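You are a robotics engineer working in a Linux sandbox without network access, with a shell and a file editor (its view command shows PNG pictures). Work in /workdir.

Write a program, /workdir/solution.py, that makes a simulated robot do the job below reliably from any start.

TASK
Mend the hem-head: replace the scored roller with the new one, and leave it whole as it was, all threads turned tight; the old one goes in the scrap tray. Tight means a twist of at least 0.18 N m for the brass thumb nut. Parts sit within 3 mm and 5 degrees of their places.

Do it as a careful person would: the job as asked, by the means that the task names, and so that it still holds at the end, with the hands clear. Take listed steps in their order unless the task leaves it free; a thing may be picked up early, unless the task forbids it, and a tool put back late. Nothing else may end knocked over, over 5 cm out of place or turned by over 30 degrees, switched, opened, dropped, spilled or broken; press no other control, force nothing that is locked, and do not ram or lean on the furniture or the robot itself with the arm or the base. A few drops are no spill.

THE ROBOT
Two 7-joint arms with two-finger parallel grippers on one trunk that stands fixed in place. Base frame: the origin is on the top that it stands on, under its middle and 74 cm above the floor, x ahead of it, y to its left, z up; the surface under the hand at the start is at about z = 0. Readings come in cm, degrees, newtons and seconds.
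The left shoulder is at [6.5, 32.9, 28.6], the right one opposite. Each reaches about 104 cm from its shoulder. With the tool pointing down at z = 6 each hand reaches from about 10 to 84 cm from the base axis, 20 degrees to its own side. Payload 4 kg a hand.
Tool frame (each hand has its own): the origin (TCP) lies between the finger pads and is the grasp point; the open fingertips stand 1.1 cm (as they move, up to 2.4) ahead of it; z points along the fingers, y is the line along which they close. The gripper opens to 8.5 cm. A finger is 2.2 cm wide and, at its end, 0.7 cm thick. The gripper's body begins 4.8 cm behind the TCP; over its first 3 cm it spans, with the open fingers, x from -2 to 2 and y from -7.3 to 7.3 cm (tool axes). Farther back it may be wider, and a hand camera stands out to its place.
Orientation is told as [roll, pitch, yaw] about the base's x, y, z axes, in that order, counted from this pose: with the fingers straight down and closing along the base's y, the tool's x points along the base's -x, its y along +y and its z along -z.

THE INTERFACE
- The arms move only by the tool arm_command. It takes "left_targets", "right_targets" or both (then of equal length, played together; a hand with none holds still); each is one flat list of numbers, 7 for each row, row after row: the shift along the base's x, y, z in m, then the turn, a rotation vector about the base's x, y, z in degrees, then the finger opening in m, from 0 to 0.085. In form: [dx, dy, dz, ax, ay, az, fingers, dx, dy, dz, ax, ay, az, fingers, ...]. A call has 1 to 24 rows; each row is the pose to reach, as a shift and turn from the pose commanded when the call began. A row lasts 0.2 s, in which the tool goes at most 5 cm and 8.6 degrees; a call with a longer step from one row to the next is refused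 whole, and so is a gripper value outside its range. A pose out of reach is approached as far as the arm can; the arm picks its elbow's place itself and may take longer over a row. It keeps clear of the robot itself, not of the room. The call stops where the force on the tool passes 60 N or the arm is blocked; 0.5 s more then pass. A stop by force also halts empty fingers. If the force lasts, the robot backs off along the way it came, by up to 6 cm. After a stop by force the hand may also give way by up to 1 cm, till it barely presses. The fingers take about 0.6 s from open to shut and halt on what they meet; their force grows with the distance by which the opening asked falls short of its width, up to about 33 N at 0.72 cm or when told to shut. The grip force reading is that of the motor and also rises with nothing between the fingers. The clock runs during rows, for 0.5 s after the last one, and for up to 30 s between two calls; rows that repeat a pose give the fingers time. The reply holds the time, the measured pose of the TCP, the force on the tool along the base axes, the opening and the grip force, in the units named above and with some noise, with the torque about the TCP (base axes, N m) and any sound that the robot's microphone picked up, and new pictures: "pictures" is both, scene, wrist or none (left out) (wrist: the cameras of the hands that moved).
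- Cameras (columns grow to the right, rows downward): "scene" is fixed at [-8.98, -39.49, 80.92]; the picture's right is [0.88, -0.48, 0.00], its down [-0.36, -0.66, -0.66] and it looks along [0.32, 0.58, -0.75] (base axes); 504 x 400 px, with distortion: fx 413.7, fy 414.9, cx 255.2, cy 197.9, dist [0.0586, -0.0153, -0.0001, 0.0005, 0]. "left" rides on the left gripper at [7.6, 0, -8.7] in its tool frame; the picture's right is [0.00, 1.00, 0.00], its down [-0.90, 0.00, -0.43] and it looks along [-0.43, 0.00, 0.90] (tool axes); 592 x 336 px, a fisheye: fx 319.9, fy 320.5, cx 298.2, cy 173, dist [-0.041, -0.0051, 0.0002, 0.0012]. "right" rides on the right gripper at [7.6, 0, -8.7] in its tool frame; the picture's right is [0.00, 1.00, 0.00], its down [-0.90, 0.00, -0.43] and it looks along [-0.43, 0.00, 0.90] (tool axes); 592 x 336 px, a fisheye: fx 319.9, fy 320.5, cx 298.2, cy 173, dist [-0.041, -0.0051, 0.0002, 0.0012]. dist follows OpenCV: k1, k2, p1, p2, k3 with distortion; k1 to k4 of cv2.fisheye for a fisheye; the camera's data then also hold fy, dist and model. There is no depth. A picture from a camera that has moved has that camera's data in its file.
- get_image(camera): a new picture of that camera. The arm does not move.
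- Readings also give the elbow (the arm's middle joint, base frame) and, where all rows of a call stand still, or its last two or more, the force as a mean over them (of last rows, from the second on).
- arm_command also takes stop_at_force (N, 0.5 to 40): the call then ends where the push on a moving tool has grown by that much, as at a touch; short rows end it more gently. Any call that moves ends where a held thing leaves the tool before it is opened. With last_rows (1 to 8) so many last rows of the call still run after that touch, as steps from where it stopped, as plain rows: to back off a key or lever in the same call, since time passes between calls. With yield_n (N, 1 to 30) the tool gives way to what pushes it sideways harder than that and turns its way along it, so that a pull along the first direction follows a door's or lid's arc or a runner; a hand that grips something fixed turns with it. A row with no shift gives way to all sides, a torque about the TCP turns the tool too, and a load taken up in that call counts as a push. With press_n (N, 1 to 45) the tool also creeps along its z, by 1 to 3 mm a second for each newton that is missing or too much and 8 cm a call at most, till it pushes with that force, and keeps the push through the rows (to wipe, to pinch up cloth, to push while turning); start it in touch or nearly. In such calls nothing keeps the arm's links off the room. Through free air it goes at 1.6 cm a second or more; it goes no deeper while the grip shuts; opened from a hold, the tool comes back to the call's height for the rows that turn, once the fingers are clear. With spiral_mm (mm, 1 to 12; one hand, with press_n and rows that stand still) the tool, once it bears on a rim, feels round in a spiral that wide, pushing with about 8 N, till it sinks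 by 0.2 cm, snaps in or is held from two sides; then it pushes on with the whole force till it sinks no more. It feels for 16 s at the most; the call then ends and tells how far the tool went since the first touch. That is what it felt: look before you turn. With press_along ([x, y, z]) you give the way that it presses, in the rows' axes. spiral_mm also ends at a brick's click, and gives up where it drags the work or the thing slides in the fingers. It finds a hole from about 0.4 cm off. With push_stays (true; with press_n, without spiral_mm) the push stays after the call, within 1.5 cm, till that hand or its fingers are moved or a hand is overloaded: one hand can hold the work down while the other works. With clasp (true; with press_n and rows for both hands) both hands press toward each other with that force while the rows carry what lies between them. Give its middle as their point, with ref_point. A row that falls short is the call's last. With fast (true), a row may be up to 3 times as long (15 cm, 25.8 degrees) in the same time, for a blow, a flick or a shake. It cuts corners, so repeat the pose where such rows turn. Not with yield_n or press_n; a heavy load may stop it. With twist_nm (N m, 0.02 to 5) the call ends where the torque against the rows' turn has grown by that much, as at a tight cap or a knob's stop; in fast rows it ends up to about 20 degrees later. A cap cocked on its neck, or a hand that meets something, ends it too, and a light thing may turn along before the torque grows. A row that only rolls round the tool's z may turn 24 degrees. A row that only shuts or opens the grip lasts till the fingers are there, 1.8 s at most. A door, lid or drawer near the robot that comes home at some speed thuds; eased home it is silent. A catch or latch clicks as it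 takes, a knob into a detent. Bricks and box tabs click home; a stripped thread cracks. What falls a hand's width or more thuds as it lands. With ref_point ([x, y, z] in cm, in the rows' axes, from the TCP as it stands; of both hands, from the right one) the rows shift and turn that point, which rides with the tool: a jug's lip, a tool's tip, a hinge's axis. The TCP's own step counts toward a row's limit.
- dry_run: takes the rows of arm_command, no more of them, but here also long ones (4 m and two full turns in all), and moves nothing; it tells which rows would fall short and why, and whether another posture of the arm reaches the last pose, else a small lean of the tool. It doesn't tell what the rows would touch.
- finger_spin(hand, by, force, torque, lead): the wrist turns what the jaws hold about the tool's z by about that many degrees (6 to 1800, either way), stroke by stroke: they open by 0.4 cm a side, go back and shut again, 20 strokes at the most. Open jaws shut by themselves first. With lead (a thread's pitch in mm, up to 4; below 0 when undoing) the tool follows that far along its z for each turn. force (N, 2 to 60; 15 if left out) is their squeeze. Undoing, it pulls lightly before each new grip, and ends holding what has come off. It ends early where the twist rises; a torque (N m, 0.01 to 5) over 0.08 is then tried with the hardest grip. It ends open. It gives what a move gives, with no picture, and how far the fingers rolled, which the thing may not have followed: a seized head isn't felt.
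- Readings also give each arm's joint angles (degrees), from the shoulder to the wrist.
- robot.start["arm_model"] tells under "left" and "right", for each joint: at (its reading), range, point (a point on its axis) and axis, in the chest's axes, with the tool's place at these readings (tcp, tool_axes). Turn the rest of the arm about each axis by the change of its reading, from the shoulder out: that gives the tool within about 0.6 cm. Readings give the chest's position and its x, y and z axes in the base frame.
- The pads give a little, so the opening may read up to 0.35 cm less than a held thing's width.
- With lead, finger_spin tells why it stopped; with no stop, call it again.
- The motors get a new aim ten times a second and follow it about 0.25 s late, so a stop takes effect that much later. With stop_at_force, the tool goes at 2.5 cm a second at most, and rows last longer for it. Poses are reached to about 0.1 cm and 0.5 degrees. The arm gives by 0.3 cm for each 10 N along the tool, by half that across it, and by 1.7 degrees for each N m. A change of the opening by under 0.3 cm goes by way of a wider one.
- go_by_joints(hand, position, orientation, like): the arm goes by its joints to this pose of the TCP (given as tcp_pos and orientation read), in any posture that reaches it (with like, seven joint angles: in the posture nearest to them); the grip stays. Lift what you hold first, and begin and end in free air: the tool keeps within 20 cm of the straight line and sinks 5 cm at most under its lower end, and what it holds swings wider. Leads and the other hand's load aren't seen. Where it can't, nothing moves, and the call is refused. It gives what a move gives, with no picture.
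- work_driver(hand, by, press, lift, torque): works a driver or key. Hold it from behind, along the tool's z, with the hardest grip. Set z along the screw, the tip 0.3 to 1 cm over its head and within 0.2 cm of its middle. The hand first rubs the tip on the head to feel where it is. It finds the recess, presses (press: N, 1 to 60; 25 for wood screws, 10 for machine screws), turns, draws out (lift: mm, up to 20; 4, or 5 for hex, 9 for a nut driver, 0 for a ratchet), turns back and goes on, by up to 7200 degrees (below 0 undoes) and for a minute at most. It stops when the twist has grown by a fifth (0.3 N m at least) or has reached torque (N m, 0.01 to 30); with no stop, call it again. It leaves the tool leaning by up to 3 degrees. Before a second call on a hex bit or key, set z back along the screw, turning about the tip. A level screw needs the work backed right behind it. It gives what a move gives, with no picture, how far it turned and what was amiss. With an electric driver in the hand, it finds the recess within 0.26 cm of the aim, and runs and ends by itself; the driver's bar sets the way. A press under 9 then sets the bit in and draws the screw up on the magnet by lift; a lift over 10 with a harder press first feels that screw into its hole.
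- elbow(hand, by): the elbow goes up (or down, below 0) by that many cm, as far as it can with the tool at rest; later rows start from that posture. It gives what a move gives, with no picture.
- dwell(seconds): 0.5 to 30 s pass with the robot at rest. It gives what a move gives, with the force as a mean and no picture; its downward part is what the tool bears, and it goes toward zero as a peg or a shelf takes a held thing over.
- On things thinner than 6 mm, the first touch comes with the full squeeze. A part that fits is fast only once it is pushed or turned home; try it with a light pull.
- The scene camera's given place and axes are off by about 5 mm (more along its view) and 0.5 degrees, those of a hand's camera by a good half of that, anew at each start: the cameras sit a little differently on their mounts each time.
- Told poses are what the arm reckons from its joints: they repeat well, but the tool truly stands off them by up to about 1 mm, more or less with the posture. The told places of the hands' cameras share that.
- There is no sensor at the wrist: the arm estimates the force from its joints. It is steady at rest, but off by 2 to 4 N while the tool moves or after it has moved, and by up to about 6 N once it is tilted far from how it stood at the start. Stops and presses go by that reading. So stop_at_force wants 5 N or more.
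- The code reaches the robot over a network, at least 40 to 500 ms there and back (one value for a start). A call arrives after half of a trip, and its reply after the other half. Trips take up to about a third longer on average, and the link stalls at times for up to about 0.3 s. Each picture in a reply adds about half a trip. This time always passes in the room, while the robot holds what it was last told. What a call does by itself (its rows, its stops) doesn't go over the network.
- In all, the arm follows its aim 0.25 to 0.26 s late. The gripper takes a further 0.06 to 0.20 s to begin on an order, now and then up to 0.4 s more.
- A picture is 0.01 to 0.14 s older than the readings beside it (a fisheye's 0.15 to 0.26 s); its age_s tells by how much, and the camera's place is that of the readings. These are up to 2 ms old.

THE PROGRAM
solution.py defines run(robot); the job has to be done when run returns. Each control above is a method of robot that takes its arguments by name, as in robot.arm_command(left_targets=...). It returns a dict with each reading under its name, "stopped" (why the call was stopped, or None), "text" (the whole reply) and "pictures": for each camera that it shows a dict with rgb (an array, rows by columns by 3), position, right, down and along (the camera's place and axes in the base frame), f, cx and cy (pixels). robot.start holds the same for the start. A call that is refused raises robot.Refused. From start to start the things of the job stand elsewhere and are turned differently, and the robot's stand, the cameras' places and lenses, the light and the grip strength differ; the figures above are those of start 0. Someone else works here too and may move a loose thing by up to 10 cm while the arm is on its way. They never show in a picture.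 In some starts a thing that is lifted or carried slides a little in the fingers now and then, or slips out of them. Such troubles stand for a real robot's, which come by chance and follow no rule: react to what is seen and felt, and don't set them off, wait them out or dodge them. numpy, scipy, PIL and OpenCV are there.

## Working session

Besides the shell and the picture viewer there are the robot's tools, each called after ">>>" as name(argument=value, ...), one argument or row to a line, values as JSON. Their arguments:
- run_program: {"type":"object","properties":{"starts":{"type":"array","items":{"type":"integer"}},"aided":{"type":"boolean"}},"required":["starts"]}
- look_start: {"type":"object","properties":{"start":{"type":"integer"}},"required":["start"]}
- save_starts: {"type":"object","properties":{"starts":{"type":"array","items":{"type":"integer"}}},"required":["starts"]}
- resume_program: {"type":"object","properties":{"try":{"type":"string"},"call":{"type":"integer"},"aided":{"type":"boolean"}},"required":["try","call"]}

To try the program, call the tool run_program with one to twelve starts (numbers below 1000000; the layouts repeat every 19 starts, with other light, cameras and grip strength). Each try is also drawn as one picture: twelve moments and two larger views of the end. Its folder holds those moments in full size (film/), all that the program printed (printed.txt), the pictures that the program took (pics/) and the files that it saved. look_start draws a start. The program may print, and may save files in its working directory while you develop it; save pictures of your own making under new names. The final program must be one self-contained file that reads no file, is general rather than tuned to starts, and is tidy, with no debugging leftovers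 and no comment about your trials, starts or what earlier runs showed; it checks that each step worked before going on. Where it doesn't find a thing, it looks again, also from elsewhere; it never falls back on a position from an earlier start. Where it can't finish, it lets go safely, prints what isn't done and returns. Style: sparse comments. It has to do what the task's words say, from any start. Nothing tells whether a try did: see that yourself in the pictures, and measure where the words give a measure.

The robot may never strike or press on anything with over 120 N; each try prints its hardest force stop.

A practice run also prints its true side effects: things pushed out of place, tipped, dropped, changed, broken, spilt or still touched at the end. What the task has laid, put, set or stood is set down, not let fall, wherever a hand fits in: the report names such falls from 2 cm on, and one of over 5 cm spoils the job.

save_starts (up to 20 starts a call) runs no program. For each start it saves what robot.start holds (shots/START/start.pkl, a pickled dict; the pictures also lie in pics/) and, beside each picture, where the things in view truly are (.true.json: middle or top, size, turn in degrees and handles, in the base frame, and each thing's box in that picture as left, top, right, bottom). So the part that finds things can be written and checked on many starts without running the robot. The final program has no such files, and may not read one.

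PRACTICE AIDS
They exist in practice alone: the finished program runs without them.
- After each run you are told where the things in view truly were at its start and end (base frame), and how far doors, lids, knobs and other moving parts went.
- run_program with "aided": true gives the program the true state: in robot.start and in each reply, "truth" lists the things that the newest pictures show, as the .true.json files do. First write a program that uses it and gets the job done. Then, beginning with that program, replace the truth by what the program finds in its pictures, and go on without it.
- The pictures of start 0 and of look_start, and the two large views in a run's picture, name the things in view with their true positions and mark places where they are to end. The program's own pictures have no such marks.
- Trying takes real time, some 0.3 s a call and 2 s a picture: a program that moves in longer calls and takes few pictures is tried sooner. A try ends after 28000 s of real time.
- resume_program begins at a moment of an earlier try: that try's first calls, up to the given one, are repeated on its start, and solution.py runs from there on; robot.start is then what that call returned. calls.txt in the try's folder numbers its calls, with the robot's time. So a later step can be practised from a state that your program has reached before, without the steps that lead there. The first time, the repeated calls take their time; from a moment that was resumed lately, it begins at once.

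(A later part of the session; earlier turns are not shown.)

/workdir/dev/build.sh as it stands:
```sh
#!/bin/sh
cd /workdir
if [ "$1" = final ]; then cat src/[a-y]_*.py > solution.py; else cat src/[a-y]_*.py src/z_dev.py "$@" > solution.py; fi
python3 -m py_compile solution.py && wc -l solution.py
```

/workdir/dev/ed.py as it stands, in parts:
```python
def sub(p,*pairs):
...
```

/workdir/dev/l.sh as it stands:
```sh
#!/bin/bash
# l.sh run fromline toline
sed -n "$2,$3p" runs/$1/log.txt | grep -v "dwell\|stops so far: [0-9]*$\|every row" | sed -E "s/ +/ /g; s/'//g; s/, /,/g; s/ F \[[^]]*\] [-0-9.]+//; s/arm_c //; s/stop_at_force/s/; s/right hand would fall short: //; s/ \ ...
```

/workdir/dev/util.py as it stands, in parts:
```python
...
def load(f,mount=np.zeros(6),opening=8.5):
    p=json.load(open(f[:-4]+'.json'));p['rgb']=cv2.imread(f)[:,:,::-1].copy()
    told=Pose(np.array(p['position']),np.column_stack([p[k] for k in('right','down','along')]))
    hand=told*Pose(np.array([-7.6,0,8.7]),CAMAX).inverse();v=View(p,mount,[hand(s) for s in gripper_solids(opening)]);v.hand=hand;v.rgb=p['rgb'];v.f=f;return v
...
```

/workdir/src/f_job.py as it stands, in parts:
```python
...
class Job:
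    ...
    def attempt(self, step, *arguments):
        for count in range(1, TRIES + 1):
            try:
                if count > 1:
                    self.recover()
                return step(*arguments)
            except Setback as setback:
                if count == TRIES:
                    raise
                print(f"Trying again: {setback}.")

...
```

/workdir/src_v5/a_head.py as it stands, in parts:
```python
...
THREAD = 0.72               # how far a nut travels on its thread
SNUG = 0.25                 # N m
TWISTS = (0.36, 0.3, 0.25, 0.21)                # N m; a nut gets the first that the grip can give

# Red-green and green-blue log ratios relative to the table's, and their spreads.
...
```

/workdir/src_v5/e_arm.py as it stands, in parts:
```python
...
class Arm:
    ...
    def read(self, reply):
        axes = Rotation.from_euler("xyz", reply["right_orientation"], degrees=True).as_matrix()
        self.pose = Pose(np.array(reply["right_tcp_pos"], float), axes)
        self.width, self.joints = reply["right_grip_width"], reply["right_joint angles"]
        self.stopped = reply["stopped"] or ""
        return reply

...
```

>>> resume_program(
  try="043_start16",
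  call=628,
  aided=true,
)

```text
start 16: the program ran to its end; ended at 1373 s after 132 calls; force stops 0; side effects: none; picture: runs/045_start16/film.png
truly, at the start (base frame, cm): new roller middle [20.3, -4.1, 1.0], turned -143.0 degrees; bevelled pre-hem roller middle [19.0, 16.0, 9.0], turned -90.0 degrees; blue bearing bridge middle [19.0, 19.6, 10.6], turned -90.0 degrees; brass thumb nut middle [19.0, 16.0, 12.1], turned -90.0 degrees; brass thumb nut middle [19.0, 23.2, 12.1], turned -90.0 degrees; scored roller middle [19.0, 16.0, 5.9], turned -90.0 degrees; scrap tray top [11.0, -16.0, 0.4], turned -90.0 degrees; leaflet middle [41.7, 11.5, 13.3], turned -100.0 degrees
truly, at the end (base frame, cm): new roller middle [19.0, 16.0, 5.9], turned -156.0 degrees; bevelled pre-hem roller middle [18.9, 16.0, 9.0], turned -115.0 degrees; blue bearing bridge middle [19.0, 19.5, 10.6], turned -91.0 degrees; brass thumb nut middle [34.5, -9.7, 1.2], turned 46.0 degrees; brass thumb nut middle [19.0, 16.0, 12.1], turned 126.0 degrees; scored roller middle [11.1, -15.9, 1.4], turned 110.0 degrees; scrap tray top [11.0, -16.0, 0.4], turned -90.0 degrees; leaflet middle [41.7, 11.5, 13.3], turned -100.0 degrees; scrap tray middle [11.0, -16.0, 1.4], turned -90.0 degrees
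Not done the post nut was not found
calls 142 t 1372.9 cpu 99
```

```bash
cd /workdir && grep fallen runs/045_start16/log.txt | sed -E 's/ +/ /g' | cut -c1-120; cat > /tmp/v.py <<'P'
exec(open('dev/util.py').read())
for e in pickle.load(open('runs/045_start16/events.pkl','rb')):
    if e[0]=='look': print(e[1],e[3]['state'][[0,1,2,5]].round().astype(int).tolist(),end='; ')
P
python3 /tmp/v.py
```

```text
 fallen 24 post nut 0.34 [18.44 18.98 9.32] T 120 err [-0.56 2.98 -2.78] true [19.0, 16.0, 12.1] tilt 0 yaw 126.0
 fallen 64 post nut 0.45 [18.95 16.41 13.37] T 98 err [-0.05 0.41 1.27] true [19.0, 16.0, 12.1] tilt 0 yaw 126.0
 fallen 76 post nut 0.31 [17.81 15.55 9.95] T 151 err [-1.19 -0.45 -2.15] true [19.0, 16.0, 12.1] tilt 0 yaw 126.0
 fallen 89 post nut 0.19 [17.94 23.88 2.5 ] T 46 err [-1.06 7.88 -9.6 ] true [19.0, 16.0, 12.1] tilt 0 yaw 126.0
 fallen 101 post nut 0.19 [23.71 10.13 2.5 ] T 46 err [ 4.71 -5.87 -9.6 ] true [19.0, 16.0, 12.1] tilt 0 yaw 126.0
 fallen 113 post nut 0.4 [34.62 -9.68 1.3 ] T 46 err [0.12 0.02 0.1 ] true [34.5, -9.7, 1.2] tilt 46 yaw 46.0
 fallen 125 post nut 0.41 [34.64 -9.75 1.3 ] T 46 err [ 0.14 -0.05 0.1 ] true [34.5, -9.7, 1.2] tilt 46 yaw 46.0
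 fallen 142 post nut 0.31 [19.86 14.41 9.95] T 6 err [ 0.86 -1.59 -2.15] true [19.0, 16.0, 12.1] tilt 0 yaw 126.0
15 [16, 3, 20, -245]; 19 [16, 3, 20, -160]; 24 [16, 3, 20, -75]; 29 [28, 10, 33, -10]; 33 [38, -26, 33, -30]; 37 [32, -4, 33, -90]; 41 [36, -12, 33, -180]; 45 [25, 14, 33, -180]; 49 [24, 22, 33, -100]; 58 [14, 19, 20, -160]; 64 [12, 23, 20, -245]; 68 [19, 16, 17, -245]; 72 [19, 16, 17, -160]; 76 [19, 16, 17, -75]; 81 [16, 11, 20, -75]; 85 [16, 11, 20, -160]; 89 [16, 11, 20, -245]; 93 [14, 16, 20, -245]; 97 [14, 16, 20, -160]; 101 [13, 16, 20, -75]; 105 [35, -10, 31, -75]; 109 [35, -10, 31, -160]; 113 [34, -10, 31, -245]; 117 [35, -10, 31, -245]; 121 [35, -10, 31, -160]; 125 [35, -10, 31, -75]; 131 [15, 19, 20, -75]; 137 [15, 19, 20, -160]; 142 [13, 22, 20, -245]; 
```

```bash
cd /workdir && dev/build.sh
```

```text
1486 solution.py
```

>>> run_program(
  starts=[124,125,126,127,128,129,130,131,132,133,134,137],
)

```text
start 124: the program ran to its end; ended at 1054 s after 511 calls; force stops 0; side effects: none; picture: runs/046_start124/film.png
truly, at the start (base frame, cm): new roller middle [31.2, 19.8, 1.0], turned -107.0 degrees; bevelled pre-hem roller middle [19.0, 16.0, 9.0], turned -90.0 degrees; blue bearing bridge middle [19.0, 19.6, 10.6], turned -90.0 degrees; brass thumb nut middle [19.0, 16.0, 12.1], turned -90.0 degrees; brass thumb nut middle [19.0, 23.2, 12.1], turned -90.0 degrees; scored roller middle [19.0, 16.0, 5.9], turned -90.0 degrees; scrap tray top [11.0, -16.0, 0.4], turned -90.0 degrees; leaflet middle [48.0, 22.7, 13.3], turned -91.0 degrees; scrap tray middle [11.0, -16.0, 1.4], turned -90.0 degrees
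truly, at the end (base frame, cm): new roller middle [19.0, 16.0, 5.9], turned 107.0 degrees; bevelled pre-hem roller middle [19.0, 16.0, 9.0], turned -95.0 degrees; blue bearing bridge middle [19.1, 19.6, 10.6], turned -90.0 degrees; brass thumb nut middle [19.0, 16.0, 12.1], turned -135.0 degrees; brass thumb nut middle [19.0, 23.2, 12.1], turned -131.0 degrees; scored roller middle [11.1, -15.8, 1.4], turned -80.0 degrees; scrap tray top [11.0, -16.0, 0.4], turned -90.0 degrees; scrap tray middle [11.0, -16.0, 1.4], turned -90.0 degrees; leaflet middle [48.0, 22.7, 13.3], turned -91.0 degrees
Trying again: the part left the fingers.
calls 511 t 1053.4 cpu 24

start 125: the program ran to its end; ended at 909 s after 474 calls; force stops 0; side effects: none; picture: runs/046_start125/film.png
truly, at the start (base frame, cm): new roller middle [28.5, 15.9, 1.0], turned -180.0 degrees; bevelled pre-hem roller middle [19.0, 6.0, 9.0], turned -90.0 degrees; blue bearing bridge middle [19.0, 9.6, 10.6], turned -90.0 degrees; brass thumb nut middle [19.0, 6.0, 12.1], turned -90.0 degrees; brass thumb nut middle [19.0, 13.2, 12.1], turned -90.0 degrees; scored roller middle [19.0, 6.0, 5.9], turned -90.0 degrees; scrap tray top [21.3, -15.7, 0.4], turned -7.0 degrees; leaflet middle [46.5, 11.5, 13.3], turned -96.0 degrees; scrap tray middle [21.3, -15.7, 1.4], turned -7.0 degrees
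truly, at the end (base frame, cm): new roller middle [19.0, 6.0, 5.9], turned -179.0 degrees; bevelled pre-hem roller middle [19.0, 6.0, 9.0], turned -95.0 degrees; blue bearing bridge middle [19.1, 9.6, 10.6], turned -90.0 degrees; brass thumb nut middle [19.0, 6.0, 12.1], turned -132.0 degrees; brass thumb nut middle [19.0, 13.2, 12.1], turned -135.0 degrees; scored roller middle [21.4, -15.7, 1.4], turned -5.0 degrees; scrap tray top [21.3, -15.7, 0.4], turned -7.0 degrees; scrap tray middle [21.3, -15.7, 1.4], turned -7.0 degrees; leaflet middle [46.5, 11.5, 13.3], turned -96.0 degrees
calls 474 t 909.4 cpu 15

start 126: the program ran to its end; ended at 879 s after 469 calls; force stops 0; side effects: none; picture: runs/046_start126/film.png
truly, at the start (base frame, cm): new roller middle [15.4, 6.2, 1.0], turned -122.0 degrees; bevelled pre-hem roller middle [19.0, 16.0, 9.0], turned -90.0 degrees; blue bearing bridge middle [19.0, 19.6, 10.6], turned -90.0 degrees; brass thumb nut middle [19.0, 16.0, 12.1], turned -90.0 degrees; brass thumb nut middle [19.0, 23.2, 12.1], turned -90.0 degrees; scored roller middle [19.0, 16.0, 5.9], turned -90.0 degrees; scrap tray top [20.2, -11.7, 0.4], turned -116.0 degrees; leaflet middle [51.6, 16.2, 13.3], turned -89.0 degrees; scrap tray middle [20.2, -11.7, 1.4], turned -116.0 degrees
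truly, at the end (base frame, cm): new roller middle [19.0, 16.0, 5.9], turned -123.0 degrees; bevelled pre-hem roller middle [19.0, 16.0, 9.0], turned -95.0 degrees; blue bearing bridge middle [19.1, 19.6, 10.6], turned -90.0 degrees; brass thumb nut middle [19.0, 16.0, 12.1], turned -131.0 degrees; brass thumb nut middle [19.0, 23.2, 12.1], turned -130.0 degrees; scored roller middle [20.5, -11.6, 1.4], turned -114.0 degrees; scrap tray top [20.2, -11.7, 0.4], turned -116.0 degrees; scrap tray middle [20.2, -11.7, 1.4], turned -116.0 degrees; leaflet middle [51.6, 16.2, 13.3], turned -89.0 degrees
calls 469 t 879.0 cpu 15

start 127: the program ran to its end; ended at 907 s after 476 calls; force stops 0; side effects: none; picture: runs/046_start127/film.png
truly, at the start (base frame, cm): new roller middle [29.9, 17.4, 1.0], turned 58.0 degrees; bevelled pre-hem roller middle [19.0, 21.0, 9.0], turned -90.0 degrees; blue bearing bridge middle [19.0, 24.6, 10.6], turned -90.0 degrees; brass thumb nut middle [19.0, 21.0, 12.1], turned -90.0 degrees; brass thumb nut middle [19.0, 28.2, 12.1], turned -90.0 degrees; scored roller middle [19.0, 21.0, 5.9], turned -90.0 degrees; scrap tray top [23.2, 1.3, 0.4], turned 143.0 degrees; scrap tray middle [23.2, 1.3, 1.4], turned 143.0 degrees; leaflet middle [48.7, 31.1, 13.3], turned -79.0 degrees
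truly, at the end (base frame, cm): new roller middle [19.0, 21.0, 5.9], turned 43.0 degrees; bevelled pre-hem roller middle [19.0, 21.0, 9.0], turned -96.0 degrees; blue bearing bridge middle [19.0, 24.6, 10.6], turned -91.0 degrees; brass thumb nut middle [19.0, 21.0, 12.1], turned -102.0 degrees; brass thumb nut middle [19.0, 28.2, 12.1], turned -132.0 degrees; scored roller middle [23.2, 1.4, 1.4], turned -95.0 degrees; scrap tray top [23.2, 1.3, 0.4], turned 143.0 degrees; scrap tray middle [23.2, 1.3, 1.4], turned 143.0 degrees
calls 476 t 906.8 cpu 15

start 128: the program ran to its end; ended at 893 s after 473 calls; force stops 0; side effects: none; picture: runs/046_start128/film.png
truly, at the start (base frame, cm): new roller middle [6.4, 18.7, 1.0], turned -22.0 degrees; bevelled pre-hem roller middle [19.0, 16.0, 9.0], turned -90.0 degrees; blue bearing bridge middle [19.0, 19.6, 10.6], turned -90.0 degrees; brass thumb nut middle [19.0, 16.0, 12.1], turned -90.0 degrees; brass thumb nut middle [19.0, 23.2, 12.1], turned -90.0 degrees; scored roller middle [19.0, 16.0, 5.9], turned -90.0 degrees; scrap tray top [21.2, -11.6, 0.4], turned 153.0 degrees; leaflet middle [43.4, 22.4, 13.3], turned -90.0 degrees; scrap tray middle [21.2, -11.6, 1.4], turned 153.0 degrees
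truly, at the end (base frame, cm): new roller middle [19.0, 16.0, 5.9], turned -22.0 degrees; bevelled pre-hem roller middle [19.0, 16.0, 9.0], turned -95.0 degrees; blue bearing bridge middle [19.0, 19.6, 10.6], turned -90.0 degrees; brass thumb nut middle [19.0, 16.0, 12.1], turned -118.0 degrees; brass thumb nut middle [19.0, 23.2, 12.1], turned -121.0 degrees; scored roller middle [21.3, -11.5, 1.4], turned -95.0 degrees; scrap tray top [21.2, -11.6, 0.4], turned 153.0 degrees; scrap tray middle [21.2, -11.6, 1.4], turned 153.0 degrees; leaflet middle [43.4, 22.4, 13.3], turned -90.0 degrees
calls 473 t 892.9 cpu 14

start 129: the program ran to its end; ended at 1101 s after 576 calls; force stops 0; side effects: none; picture: runs/046_start129/film.png
truly, at the start (base frame, cm): new roller middle [32.8, 5.3, 1.0], turned -79.0 degrees; bevelled pre-hem roller middle [19.0, 16.0, 9.0], turned -90.0 degrees; blue bearing bridge middle [19.0, 19.6, 10.6], turned -90.0 degrees; brass thumb nut middle [19.0, 16.0, 12.1], turned -90.0 degrees; brass thumb nut middle [19.0, 23.2, 12.1], turned -90.0 degrees; scored roller middle [19.0, 16.0, 5.9], turned -90.0 degrees; scrap tray top [11.0, -16.0, 0.4], turned -90.0 degrees; leaflet middle [49.3, 13.0, 13.3], turned -89.0 degrees
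truly, at the end (base frame, cm): new roller middle [19.0, 16.0, 5.9], turned 131.0 degrees; bevelled pre-hem roller middle [19.0, 16.0, 9.0], turned -95.0 degrees; blue bearing bridge middle [19.0, 19.6, 10.6], turned -90.0 degrees; brass thumb nut middle [19.0, 16.0, 12.1], turned -136.0 degrees; brass thumb nut middle [19.0, 23.2, 12.1], turned -133.0 degrees; scored roller middle [11.0, -15.9, 1.4], turned -80.0 degrees; scrap tray top [11.0, -16.0, 0.4], turned -90.0 degrees; leaflet middle [49.3, 13.0, 13.3], turned -89.0 degrees; scrap tray middle [11.0, -16.0, 1.4], turned -90.0 degrees
Trying again: the part left the fingers.
Trying again: the part left the fingers.
Trying again: the part left the fingers.
calls 576 t 1100.8 cpu 35

start 130: the program ran to its end; ended at 959 s after 508 calls; force stops 0; side effects: none; picture: runs/046_start130/film.png
truly, at the start (base frame, cm): new roller middle [20.3, -4.1, 1.0], turned -143.0 degrees; bevelled pre-hem roller middle [19.0, 16.0, 9.0], turned -90.0 degrees; blue bearing bridge middle [19.0, 19.6, 10.6], turned -90.0 degrees; brass thumb nut middle [19.0, 16.0, 12.1], turned -90.0 degrees; brass thumb nut middle [19.0, 23.2, 12.1], turned -90.0 degrees; scored roller middle [19.0, 16.0, 5.9], turned -90.0 degrees; scrap tray top [11.0, -16.0, 0.4], turned -90.0 degrees; leaflet middle [41.7, 11.5, 13.3], turned -100.0 degrees
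truly, at the end (base frame, cm): new roller middle [19.0, 16.0, 5.9], turned 81.0 degrees; bevelled pre-hem roller middle [19.0, 16.0, 9.0], turned -98.0 degrees; blue bearing bridge middle [19.1, 19.6, 10.6], turned -90.0 degrees; brass thumb nut middle [19.0, 16.0, 12.1], turned -138.0 degrees; brass thumb nut middle [19.0, 23.2, 12.1], turned -175.0 degrees; scored roller middle [10.9, -15.8, 1.4], turned -80.0 degrees; scrap tray top [11.0, -16.0, 0.4], turned -90.0 degrees; leaflet middle [41.7, 11.5, 13.3], turned -100.0 degrees; scrap tray middle [11.0, -16.0, 1.4], turned -90.0 degrees
calls 508 t 958.5 cpu 24

start 131: the program ran to its end; ended at 911 s after 499 calls; force stops 0; side effects: none; picture: runs/046_start131/film.png
truly, at the start (base frame, cm): new roller middle [17.3, 2.4, 1.0], turned 139.0 degrees; bronze spacer middle [19.0, 16.0, 7.5], turned -90.0 degrees; bevelled pre-hem roller middle [19.0, 16.0, 9.0], turned -90.0 degrees; blue bearing bridge middle [19.0, 19.6, 10.6], turned -90.0 degrees; brass thumb nut middle [19.0, 16.0, 12.1], turned -90.0 degrees; brass thumb nut middle [19.0, 23.2, 12.1], turned -90.0 degrees; scored roller middle [19.0, 16.0, 5.9], turned -90.0 degrees; scrap tray top [11.0, -16.0, 0.4], turned -90.0 degrees; leaflet middle [46.5, 3.3, 13.3], turned -89.0 degrees
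truly, at the end (base frame, cm): new roller middle [19.0, 16.0, 5.9], turned 139.0 degrees; bronze spacer middle [19.0, 16.0, 7.5], turned -153.0 degrees; bevelled pre-hem roller middle [19.0, 16.0, 9.0], turned -79.0 degrees; blue bearing bridge middle [19.0, 19.6, 10.6], turned -90.0 degrees; brass thumb nut middle [19.0, 16.0, 12.1], turned -132.0 degrees; brass thumb nut middle [19.0, 23.2, 12.1], turned -134.0 degrees; scored roller middle [10.9, -15.9, 1.4], turned -156.0 degrees; scrap tray top [11.0, -16.0, 0.4], turned -90.0 degrees; leaflet middle [46.5, 3.3, 13.3], turned -89.0 degrees; scrap tray middle [11.0, -16.0, 1.4], turned -90.0 degrees
calls 499 t 911.1 cpu 20

start 132: the program ran to its end; ended at 912 s after 485 calls; force stops 0; side effects: none; picture: runs/046_start132/film.png
truly, at the start (base frame, cm): new roller middle [14.6, 1.5, 1.0], turned -163.0 degrees; bronze spacer middle [19.0, 16.0, 7.5], turned -90.0 degrees; bevelled pre-hem roller middle [19.0, 16.0, 9.0], turned -90.0 degrees; blue bearing bridge middle [19.0, 19.6, 10.6], turned -90.0 degrees; brass thumb nut middle [19.0, 16.0, 12.1], turned -90.0 degrees; brass thumb nut middle [19.0, 23.2, 12.1], turned -90.0 degrees; scored roller middle [19.0, 16.0, 5.9], turned -90.0 degrees; scrap tray top [11.0, -16.0, 0.4], turned -90.0 degrees; leaflet middle [42.4, 10.3, 13.3], turned -104.0 degrees
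truly, at the end (base frame, cm): new roller middle [19.0, 16.0, 5.9], turned -133.0 degrees; bronze spacer middle [19.0, 16.0, 7.5], turned -94.0 degrees; bevelled pre-hem roller middle [19.0, 16.0, 9.0], turned -95.0 degrees; blue bearing bridge middle [19.0, 19.5, 10.6], turned -91.0 degrees; brass thumb nut middle [19.0, 16.0, 12.1], turned -138.0 degrees; brass thumb nut middle [19.0, 23.2, 12.1], turned -77.0 degrees; scored roller middle [11.1, -16.1, 1.4], turned -95.0 degrees; scrap tray top [11.0, -16.0, 0.4], turned -90.0 degrees; leaflet middle [42.4, 10.3, 13.3], turned -104.0 degrees; scrap tray middle [11.0, -16.0, 1.4], turned -90.0 degrees
calls 485 t 912.3 cpu 16

start 133: the program ran to its end; ended at 1030 s after 560 calls; force stops 0; side effects: none; picture: runs/046_start133/film.png
truly, at the start (base frame, cm): new roller middle [30.9, 8.0, 1.0], turned -179.0 degrees; bronze spacer middle [19.0, 6.0, 7.5], turned -90.0 degrees; bevelled pre-hem roller middle [19.0, 6.0, 9.0], turned -90.0 degrees; blue bearing bridge middle [19.0, 9.6, 10.6], turned -90.0 degrees; brass thumb nut middle [19.0, 6.0, 12.1], turned -90.0 degrees; brass thumb nut middle [19.0, 13.2, 12.1], turned -90.0 degrees; scored roller middle [19.0, 6.0, 5.9], turned -90.0 degrees; scrap tray top [13.3, -12.7, 0.4], turned -91.0 degrees; leaflet middle [49.3, 12.5, 13.3], turned -92.0 degrees; scrap tray middle [13.3, -12.7, 1.4], turned -91.0 degrees
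truly, at the end (base frame, cm): new roller middle [19.0, 6.0, 5.9], turned 151.0 degrees; bronze spacer middle [19.0, 6.1, 7.5], turned -80.0 degrees; bevelled pre-hem roller middle [19.0, 6.0, 9.0], turned -80.0 degrees; blue bearing bridge middle [19.0, 9.6, 10.6], turned -90.0 degrees; brass thumb nut middle [19.0, 6.0, 12.1], turned -135.0 degrees; brass thumb nut middle [19.0, 13.2, 12.1], turned -134.0 degrees; scored roller middle [13.3, -12.7, 1.4], turned -95.0 degrees; scrap tray top [13.3, -12.7, 0.4], turned -91.0 degrees; leaflet middle [49.3, 12.5, 13.3], turned -92.0 degrees; scrap tray middle [13.3, -12.7, 1.4], turned -91.0 degrees
Trying again: the part left the fingers.
calls 560 t 1030.0 cpu 44

start 134: the program ran to its end; ended at 883 s after 474 calls; force stops 0; side effects: none; picture: runs/046_start134/film.png
truly, at the start (base frame, cm): new roller middle [32.5, 15.6, 1.0], turned 160.0 degrees; bevelled pre-hem roller middle [19.0, 16.0, 9.0], turned -90.0 degrees; blue bearing bridge middle [19.0, 19.6, 10.6], turned -90.0 degrees; brass thumb nut middle [19.0, 16.0, 12.1], turned -90.0 degrees; brass thumb nut middle [19.0, 23.2, 12.1], turned -90.0 degrees; scored roller middle [19.0, 16.0, 5.9], turned -90.0 degrees; scrap tray top [11.0, -16.0, 0.4], turned -90.0 degrees; leaflet middle [52.2, 20.0, 13.3], turned -90.0 degrees
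truly, at the end (base frame, cm): new roller middle [19.0, 16.0, 5.9], turned 145.0 degrees; bevelled pre-hem roller middle [19.0, 16.1, 9.0], turned -65.0 degrees; blue bearing bridge middle [19.0, 19.6, 10.6], turned -90.0 degrees; brass thumb nut middle [19.0, 16.0, 12.1], turned -132.0 degrees; brass thumb nut middle [19.0, 23.2, 12.1], turned -133.0 degrees; scored roller middle [10.9, -16.2, 1.4], turned -157.0 degrees; scrap tray top [11.0, -16.0, 0.4], turned -90.0 degrees; scrap tray middle [11.0, -16.0, 1.4], turned -90.0 degrees; leaflet middle [52.2, 20.0, 13.3], turned -90.0 degrees
calls 474 t 883.4 cpu 16

start 137: the program ran to its end; ended at 1044 s after 474 calls; force stops 0; side effects: none; picture: runs/046_start137/film.png
truly, at the start (base frame, cm): new roller middle [5.8, 14.2, 1.0], turned 132.0 degrees; bevelled pre-hem roller middle [19.0, 26.0, 9.0], turned -90.0 degrees; blue bearing bridge middle [19.0, 29.6, 10.6], turned -90.0 degrees; brass thumb nut middle [19.0, 26.0, 12.1], turned -90.0 degrees; brass thumb nut middle [19.0, 33.2, 12.1], turned -90.0 degrees; scored roller middle [19.0, 26.0, 5.9], turned -90.0 degrees; scrap tray top [17.0, -0.3, 0.4], turned 58.0 degrees; leaflet middle [44.1, 31.3, 13.3], turned -85.0 degrees; scrap tray middle [17.0, -0.3, 1.4], turned 58.0 degrees
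truly, at the end (base frame, cm): new roller middle [19.0, 26.0, 5.9], turned 132.0 degrees; bevelled pre-hem roller middle [19.0, 26.0, 9.0], turned -80.0 degrees; blue bearing bridge middle [19.0, 29.6, 10.6], turned -90.0 degrees; brass thumb nut middle [19.0, 26.0, 12.1], turned -131.0 degrees; brass thumb nut middle [19.0, 33.2, 12.1], turned -133.0 degrees; scored roller middle [17.3, -0.1, 1.4], turned -5.0 degrees; scrap tray top [17.0, -0.3, 0.4], turned 58.0 degrees; scrap tray middle [17.0, -0.3, 1.4], turned 58.0 degrees
calls 474 t 1043.5 cpu 15
```

```bash
cd /workdir && python3 - <<'P'
import re,glob
for d in sorted(glob.glob('runs/04[06]_*')):
    T=open(d+'/log.txt').read()
    tray=re.findall(r'find \d+ scrap tray ([\d.]+)',T)
    tq=[]
    for seg in T.split('== fasten')[1:]:
        seg=seg.split('\n==')[0]
        tq.append(max([float(t) for t,r in zip(re.findall(r"'torque': ([\d.]+)",seg),re.findall(r'fingers rolled: ([\d.]+).*?(torque asked|$)',seg,re.M)) if r[1]]))
    sl=[];step=''
    for l in T.split('\n'):
        if l.startswith('== ') and 'recover' not in l and 'search' not in l: step=l[3:].split(' call')[0]
        if 'left the tool' in l: sl.append(step)
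    print(d[5:], tray, tq, sl, T.count('== search'), re.findall('leant|blocked|crack|out of reach',T))
P
```

```text
040_start112 ['0.68', '0.68', '0.76'] [0.36, 0.36] [] 1 []
040_start113 ['0.66', '0.79', '0.82'] [0.36, 0.36] [] 2 []
040_start114 ['0.67', '0.75', '0.76'] [0.36, 0.36] [] 0 []
040_start115 ['0.7', '0.76', '0.72'] [0.36, 0.36] [] 0 []
040_start116 ['0.72', '0.79', '0.8'] [0.3, 0.36] [] 0 []
040_start117 ['0.57', '0.75', '0.64'] [0.3, 0.36] [] 0 []
040_start118 ['0.64', '0.8', '0.79'] [0.36, 0.36] [] 0 []
040_start119 ['0.65', '0.83', '0.69'] [0.36, 0.36] [] 0 []
040_start120 ['0.62', '0.69', '0.75'] [0.3, 0.36] ['lay_aside new roller'] 2 []
040_start121 ['0.61', '0.72', '0.65'] [0.36, 0.36] [] 0 []
040_start122 ['0.6', '0.74', '0.76'] [0.36, 0.36] ['lay_aside bevelled roller'] 3 []
040_start123 ['0.58', '0.75', '0.74'] [0.36, 0.36] ['refit new roller'] 2 []
046_start124 ['0.71', '0.76', '0.76'] [0.3, 0.36] ['refit bridge'] 1 []
046_start125 ['0.7', '0.86', '0.83'] [0.3, 0.36] [] 0 []
046_start126 ['0.69', '0.79', '0.74'] [0.36, 0.36] [] 0 []
046_start127 ['0.74', '0.75', '0.63'] [0.25, 0.36] [] 0 []
046_start128 ['0.65', '0.75', '0.68'] [0.36, 0.36] [] 0 []
046_start129 ['0.64', '0.74', '0.77'] [0.36, 0.3] ['refit bridge'] 3 []
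046_start130 ['0.59', '0.73', '0.75'] [0.36, 0.36] [] 1 []
046_start131 ['0.74', '0.87', '0.76'] [0.36, 0.3] [] 1 []
046_start132 ['0.62', '0.71', '0.79'] [0.36, 0.36] [] 0 []
046_start133 ['0.59', '0.76', '0.7'] [0.3, 0.36] ['lay_aside bevelled roller'] 2 ['out of reach']
046_start134 ['0.69', '0.88', '0.75'] [0.36, 0.3] [] 0 []
046_start137 ['0.63', '0.82', '0.65'] [0.36, 0.3] [] 0 []
```

```bash
cd /workdir && for n in $(grep -n "== recover" runs/046_start129/log.txt | cut -d: -f1); do W=140 dev/l.sh 046_start129 $((n-8)) $((n)); grep -n fallen runs/046_start129/log.txt | awk -F: -v n=$n '$1>n' | sed -n 2p; echo; done; n=$(grep -n "out of reach" runs/046_start133/log.txt | cut -d: -f1); W=170 dev/l.sh 046_start133 $((n-6)) $((n+3)); grep "fallen\|== search" runs/046_start133/log.txt; W=140 dev/l.sh 040_start120 272 291
```

```text
 confirm 198 0.85 [31.04 20.6 0. ] [ 0. 0. -140.1] 
== lay_aside spacer call 198 t 398.0
 . 199 400.7 [18.98,15.97,11.68] [0.0,-0.2,-149.9] w 4.12 0.1 j [84,38,15,90,-12,53,-35] 
 . 200 {s: 8} 402.5 [19.0,15.94,9.46] [0.0,-0.2,-149.9] w 4.12 0.3 j [84,40,14,91,-12,50,-35] 
 confirm 202 0.7 [18.93 15.94 6.9 ] [ 0. -0. 89.8] 
 . 203 405.5 [19.0,15.94,9.48] [0.0,-0.1,-149.9] w 2.57 31.4 j [84,40,14,91,-12,50,-35] 
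 . 204 {s: 10} 409.1 [19.02,16.03,14.44] [0.0,-0.1,-149.9] w 0.73 31.6 j [84,36,15,88,-10,57,-36] STOP
== recover call 204 t 409.1
234:  fallen 233 spacer 0.76 [19.02 15.99  7.57] T 0 

 fallen 233 spacer 0.76 [19.02 15.99 7.57] T 0 
== lay_aside spacer call 233 t 446.1
 . 234 450.6 [18.99,15.93,11.76] [-0.1,0.0,-150.1] w 4.16 0.0 j [73,38,-4,90,3,52,-47] 
 . 235 {s: 8} 452.4 [19.02,15.99,9.52] [-0.1,0.0,-150.1] w 4.16 0.1 j [73,40,-4,91,3,49,-47] 
 confirm 237 0.7 [18.97 16.02 6.97] [ 0. 0. -90.2] 
 . 238 455.4 [19.03,16.02,9.55] [-0.1,0.0,-150.1] w 2.57 32.1 j [73,40,-4,91,3,49,-47] 
 . 239 {s: 10} 457.5 [19.04,16.02,11.18] [-0.1,0.0,-150.1] w 1.19 31.5 j [73,38,-4,90,3,52,-47] STOP
== recover call 239 t 457.5
266:  fallen 266 spacer 0.76 [19.02 15.98  7.61] T 0 

 . choose [ 26.53 -11.45 2.58 0. 0. -155.03] (array([6.]),array([6.5]))
 . 370 646.9 [26.54,-11.51,4.72] [0.1,-0.1,-155.0] w 4.49 0.1 j [55,29,12,134,-18,19,-3] 
 . 371 {s: 8} 648.6 [26.57,-11.47,2.56] [0.0,0.0,-155.0] w 4.49 0.1 j [53,32,9,134,-20,14,-1] 
 confirm 373 0.88 [ 26.54 -11.42 0. ] [ 0. 0. -155.] 
 . 374 652.1 [26.59,-11.45,2.59] [0.0,0.0,-155.0] w 3.0 32.1 j [53,32,9,134,-20,14,-1] 
 . 375 654.2 [23.74,0.05,8.28] [0.2,-0.1,-131.2] w 0.0 16.8 j [70,29,11,118,-9,34,-4] STOP
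 ! 375 stopped in row 7 (right hand): the held thing left the tool; the commanded pose is now the measured one
== recover call 375 t 654.2
421:  fallen 402 bridge 0.92 [ 26.55 -11.05   0.6 ] T 0 

== search new roller call 32 t 59.9
  fallen 71 new roller 0.65 [30.88  7.97  1.  ] T 0 
  fallen 84 new roller 0.58 [30.87  7.95  1.  ] T 0 
== search bevelled roller call 239 t 443.6
  fallen 253 bevelled roller 0.72 [19.    5.96  9.06] T 0 
  fallen 265 bevelled roller 0.72 [19.    5.96  9.11] T 0 
 fallen 266 new roller 0.61 [30.46 -2.51 1. ] T 0 
 choose [ 29.97 -2.23 3.12 -20. -34.64 -210. ] (array([0.5]),array([4.]))
 . 268 548.1 [28.94,-1.56,7.88] [18.2,22.5,-169.0] w 7.11 0.0 j [88,37,18,115,28,39,-89] 
 . 269 551.1 [28.28,-1.29,5.36] [-0.2,40.0,150.0] w 7.11 0.1 j [105,49,33,113,22,39,-128] 
 . 270 elbow {by: 20} 552.8 [28.28,-1.31,5.38] [-0.2,40.0,150.1] w 7.11 0.0 j [96,46,19,113,35,44,-141] 
 . 271 {s: 8} 555.0 [30.02,-2.28,3.16] [-0.1,40.0,150.1] w 7.11 0.1 j [95,49,21,114,37,38,-142] 
 confirm 273 0.42 [30.31 -2.39 0. ] [0. 0. 5.1] 
 . 274 559.0 [29.96,-2.26,3.17] [0.0,40.0,150.1] w 5.59 36.5 j [95,49,21,114,36,39,-142] 
== lay_aside new roller call 274 t 559.0
 choose [ 34.42 -31.79 3.94 -23.62 -13.78 -215. ] (array([5.15]),array([4.92]))
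 . 276 563.4 [34.38,-31.85,9.96] [12.2,24.7,147.8] w 5.59 37.0 j [56,24,31,142,45,22,-105] 
 . 277 elbow {by: 20} 565.8 [34.45,-31.85,9.97] [12.3,24.8,147.9] w 0.0 28.6 j [40,22,10,141,56,29,-118] 
 . 280 568.8 [34.5,-31.83,9.99] [12.2,24.8,147.9] w 0.0 28.7 j [40,22,10,141,56,29,-118] STOP
 ! 280 stopped in row 1 (right hand): the held thing left the tool; the commanded pose is now the measured one
 . 281 570.1 [34.49,-31.84,9.97] [12.3,24.8,147.9] w 0.0 28.3 j [40,22,10,141,56,29,-118] 
== recover call 281 t 570.1sed: invalid option -- '4'
Usage: sed [OPTION]... {script-only-if-no-other-script} [input-file]...

  -n, --quiet, --silent
                 suppress automatic printing of pattern space
      --debug
                 annotate program execution
  -e script, --expression=script
                 add the script to the commands to be executed
  -f script-file, --file=script-file
                 add the contents of script-file to the commands to be executed
  --follow-symlinks
                 follow symlinks when processing in place
  -i[SUFFIX], --in-place[=SUFFIX]
                 edit files in place (makes backup if SUFFIX supplied)
  -l N, --line-length=N
                 specify the desired line-wrap length for the 'l' command
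  --posix
                 disable all GNU extensions.
  -E, -r, --regexp-extended
                 use extended regular expressions in the script
                 (for portability use POSIX -E).
  -s, --separate
                 consider files as separate rather than as a single,
                 continuous long stream.
      --sandbox
                 operate in sandbox mode (disable e/r/w commands).
  -u, --unbuffered
                 load minimal amounts of data from the input files and flush
                 the output buffers more often
  -z, --null-data
                 separate lines by NUL characters
      --help     display this help and exit
      --version  output version information and exit

If no -e, --expression, -f, or --file option is given, then the first
non-option argument is taken as the sed script to interpret.  All
remaining arguments are names of input files; if no input files are
specified, then the standard input is read.

GNU sed home page: <https://www.gnu.org/software/sed/>.
General help using GNU software: <https://www.gnu.org/gethelp/>.
```

```bash
cd /workdir && python3 - <<'P'
exec(open('dev/ed.py').read())
sub('f_job.py',
('''    except Setback as setback:
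        print(f"Stopped: {setback}. Not done: {', '.join(map(first, steps))}.")
''','''    except Exception as trouble:
        print(f"Stopped: {trouble}. Not done: {', '.join(map(first, steps))}.")
'''))
sub('a_head.py',
('''SNUG = 0.25                 # N m
TWISTS = (0.36, 0.3, 0.25, 0.21)                # N m; a nut gets the first that the grip can give
''','''SNUG = 0.25                 # N m, the twist that ends a stroke
TWISTS = (0.36, 0.3, 0.25, 0.21)    # N m; a nut gets the first that the grip can give
'''))
P
dev/build.sh final; rm -rf src_v6; cp -r src src_v6
python3 - <<'P'
import ast,re,collections
s=open('/workdir/solution.py').read();t=ast.parse(s)
w=collections.Counter(re.findall(r'\w+',re.sub(r'#.*|""".*?"""','',s)))
names={n.name for n in ast.walk(t) if isinstance(n,(ast.FunctionDef,ast.ClassDef))}|{n.id for n in ast.walk(t) if isinstance(n,ast.Name) and isinstance(n.ctx,ast.Store)}|{n.attr for n in ast.walk(t) if isinstance(n,ast.Attribute) and isinstance(n.ctx,ast.Store)}|{a.name for n in ast.walk(t) if isinstance(n,ast.ImportFrom) for a in n.names}
print('unused',[n for n in names if w[n]<2])
for f in ast.walk(t):
    if isinstance(f,ast.FunctionDef):
        st={n.id for n in ast.walk(f) if isinstance(n,ast.Name) and isinstance(n.ctx,ast.Store)}|{a.arg for a in f.args.args}
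        ld={n.id for n in ast.walk(f) if isinstance(n,ast.Name) and isinstance(n.ctx,ast.Load)}
        if st-ld-{'_','self'}: print(f.name,st-ld)
print('long',[i+1 for i,l in enumerate(s.split('\n')) if len(l)>120])
P
grep -n -i "truth\|open(\|pickle\|debug\|_log\|harness\|trial run\|print(" solution.py; grep -n "ease_elbow" solution.py; md5sum solution.py
```

```text
1416 solution.py
unused ['__call__', 'run', '__post_init__', '__mul__']
long []
479:def footprint(part, pose, points, margin=0.0):
501:        inside, near, around = (footprint(part, level((0, 0, 0), yaw), kernel, m) for m in (0, 0.2, 1.4))
563:        return np.any([footprint(part, part.pose, self.cells, 2) for part in self.parts if part.pose], axis=0)
575:            covered &= ~footprint(self.tray, self.tray.pose, self.cells, 2)
600:        if self.tray.pose and footprint(self.tray, self.tray.pose, place, -1):
616:                covered = footprint(part, part.pose, self.cells)
618:                    covered &= ~footprint(part, part.pose, self.cells, -0.7)
734:        if any(p.on_head and footprint(p, p.pose, place) and 0 < place[2] - p.seat < p.height for p in others):
1297:        inside = footprint(self.tray, self.tray.pose, part.pose(part.middle), -1.5)
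1377:                print(f"Trying again: {setback}.")
1412:        print(f"Stopped: {trouble}. Not done: {', '.join(map(first, steps))}.")
1416:        print(f"The hand is not clear: {setback}.")
897:    def ease_elbow(self, beyond=28):
989:                self.arm.ease_elbow()
1084:        self.arm.ease_elbow()
c39e9a9825133712d4f394f7941be1b2  solution.py
```

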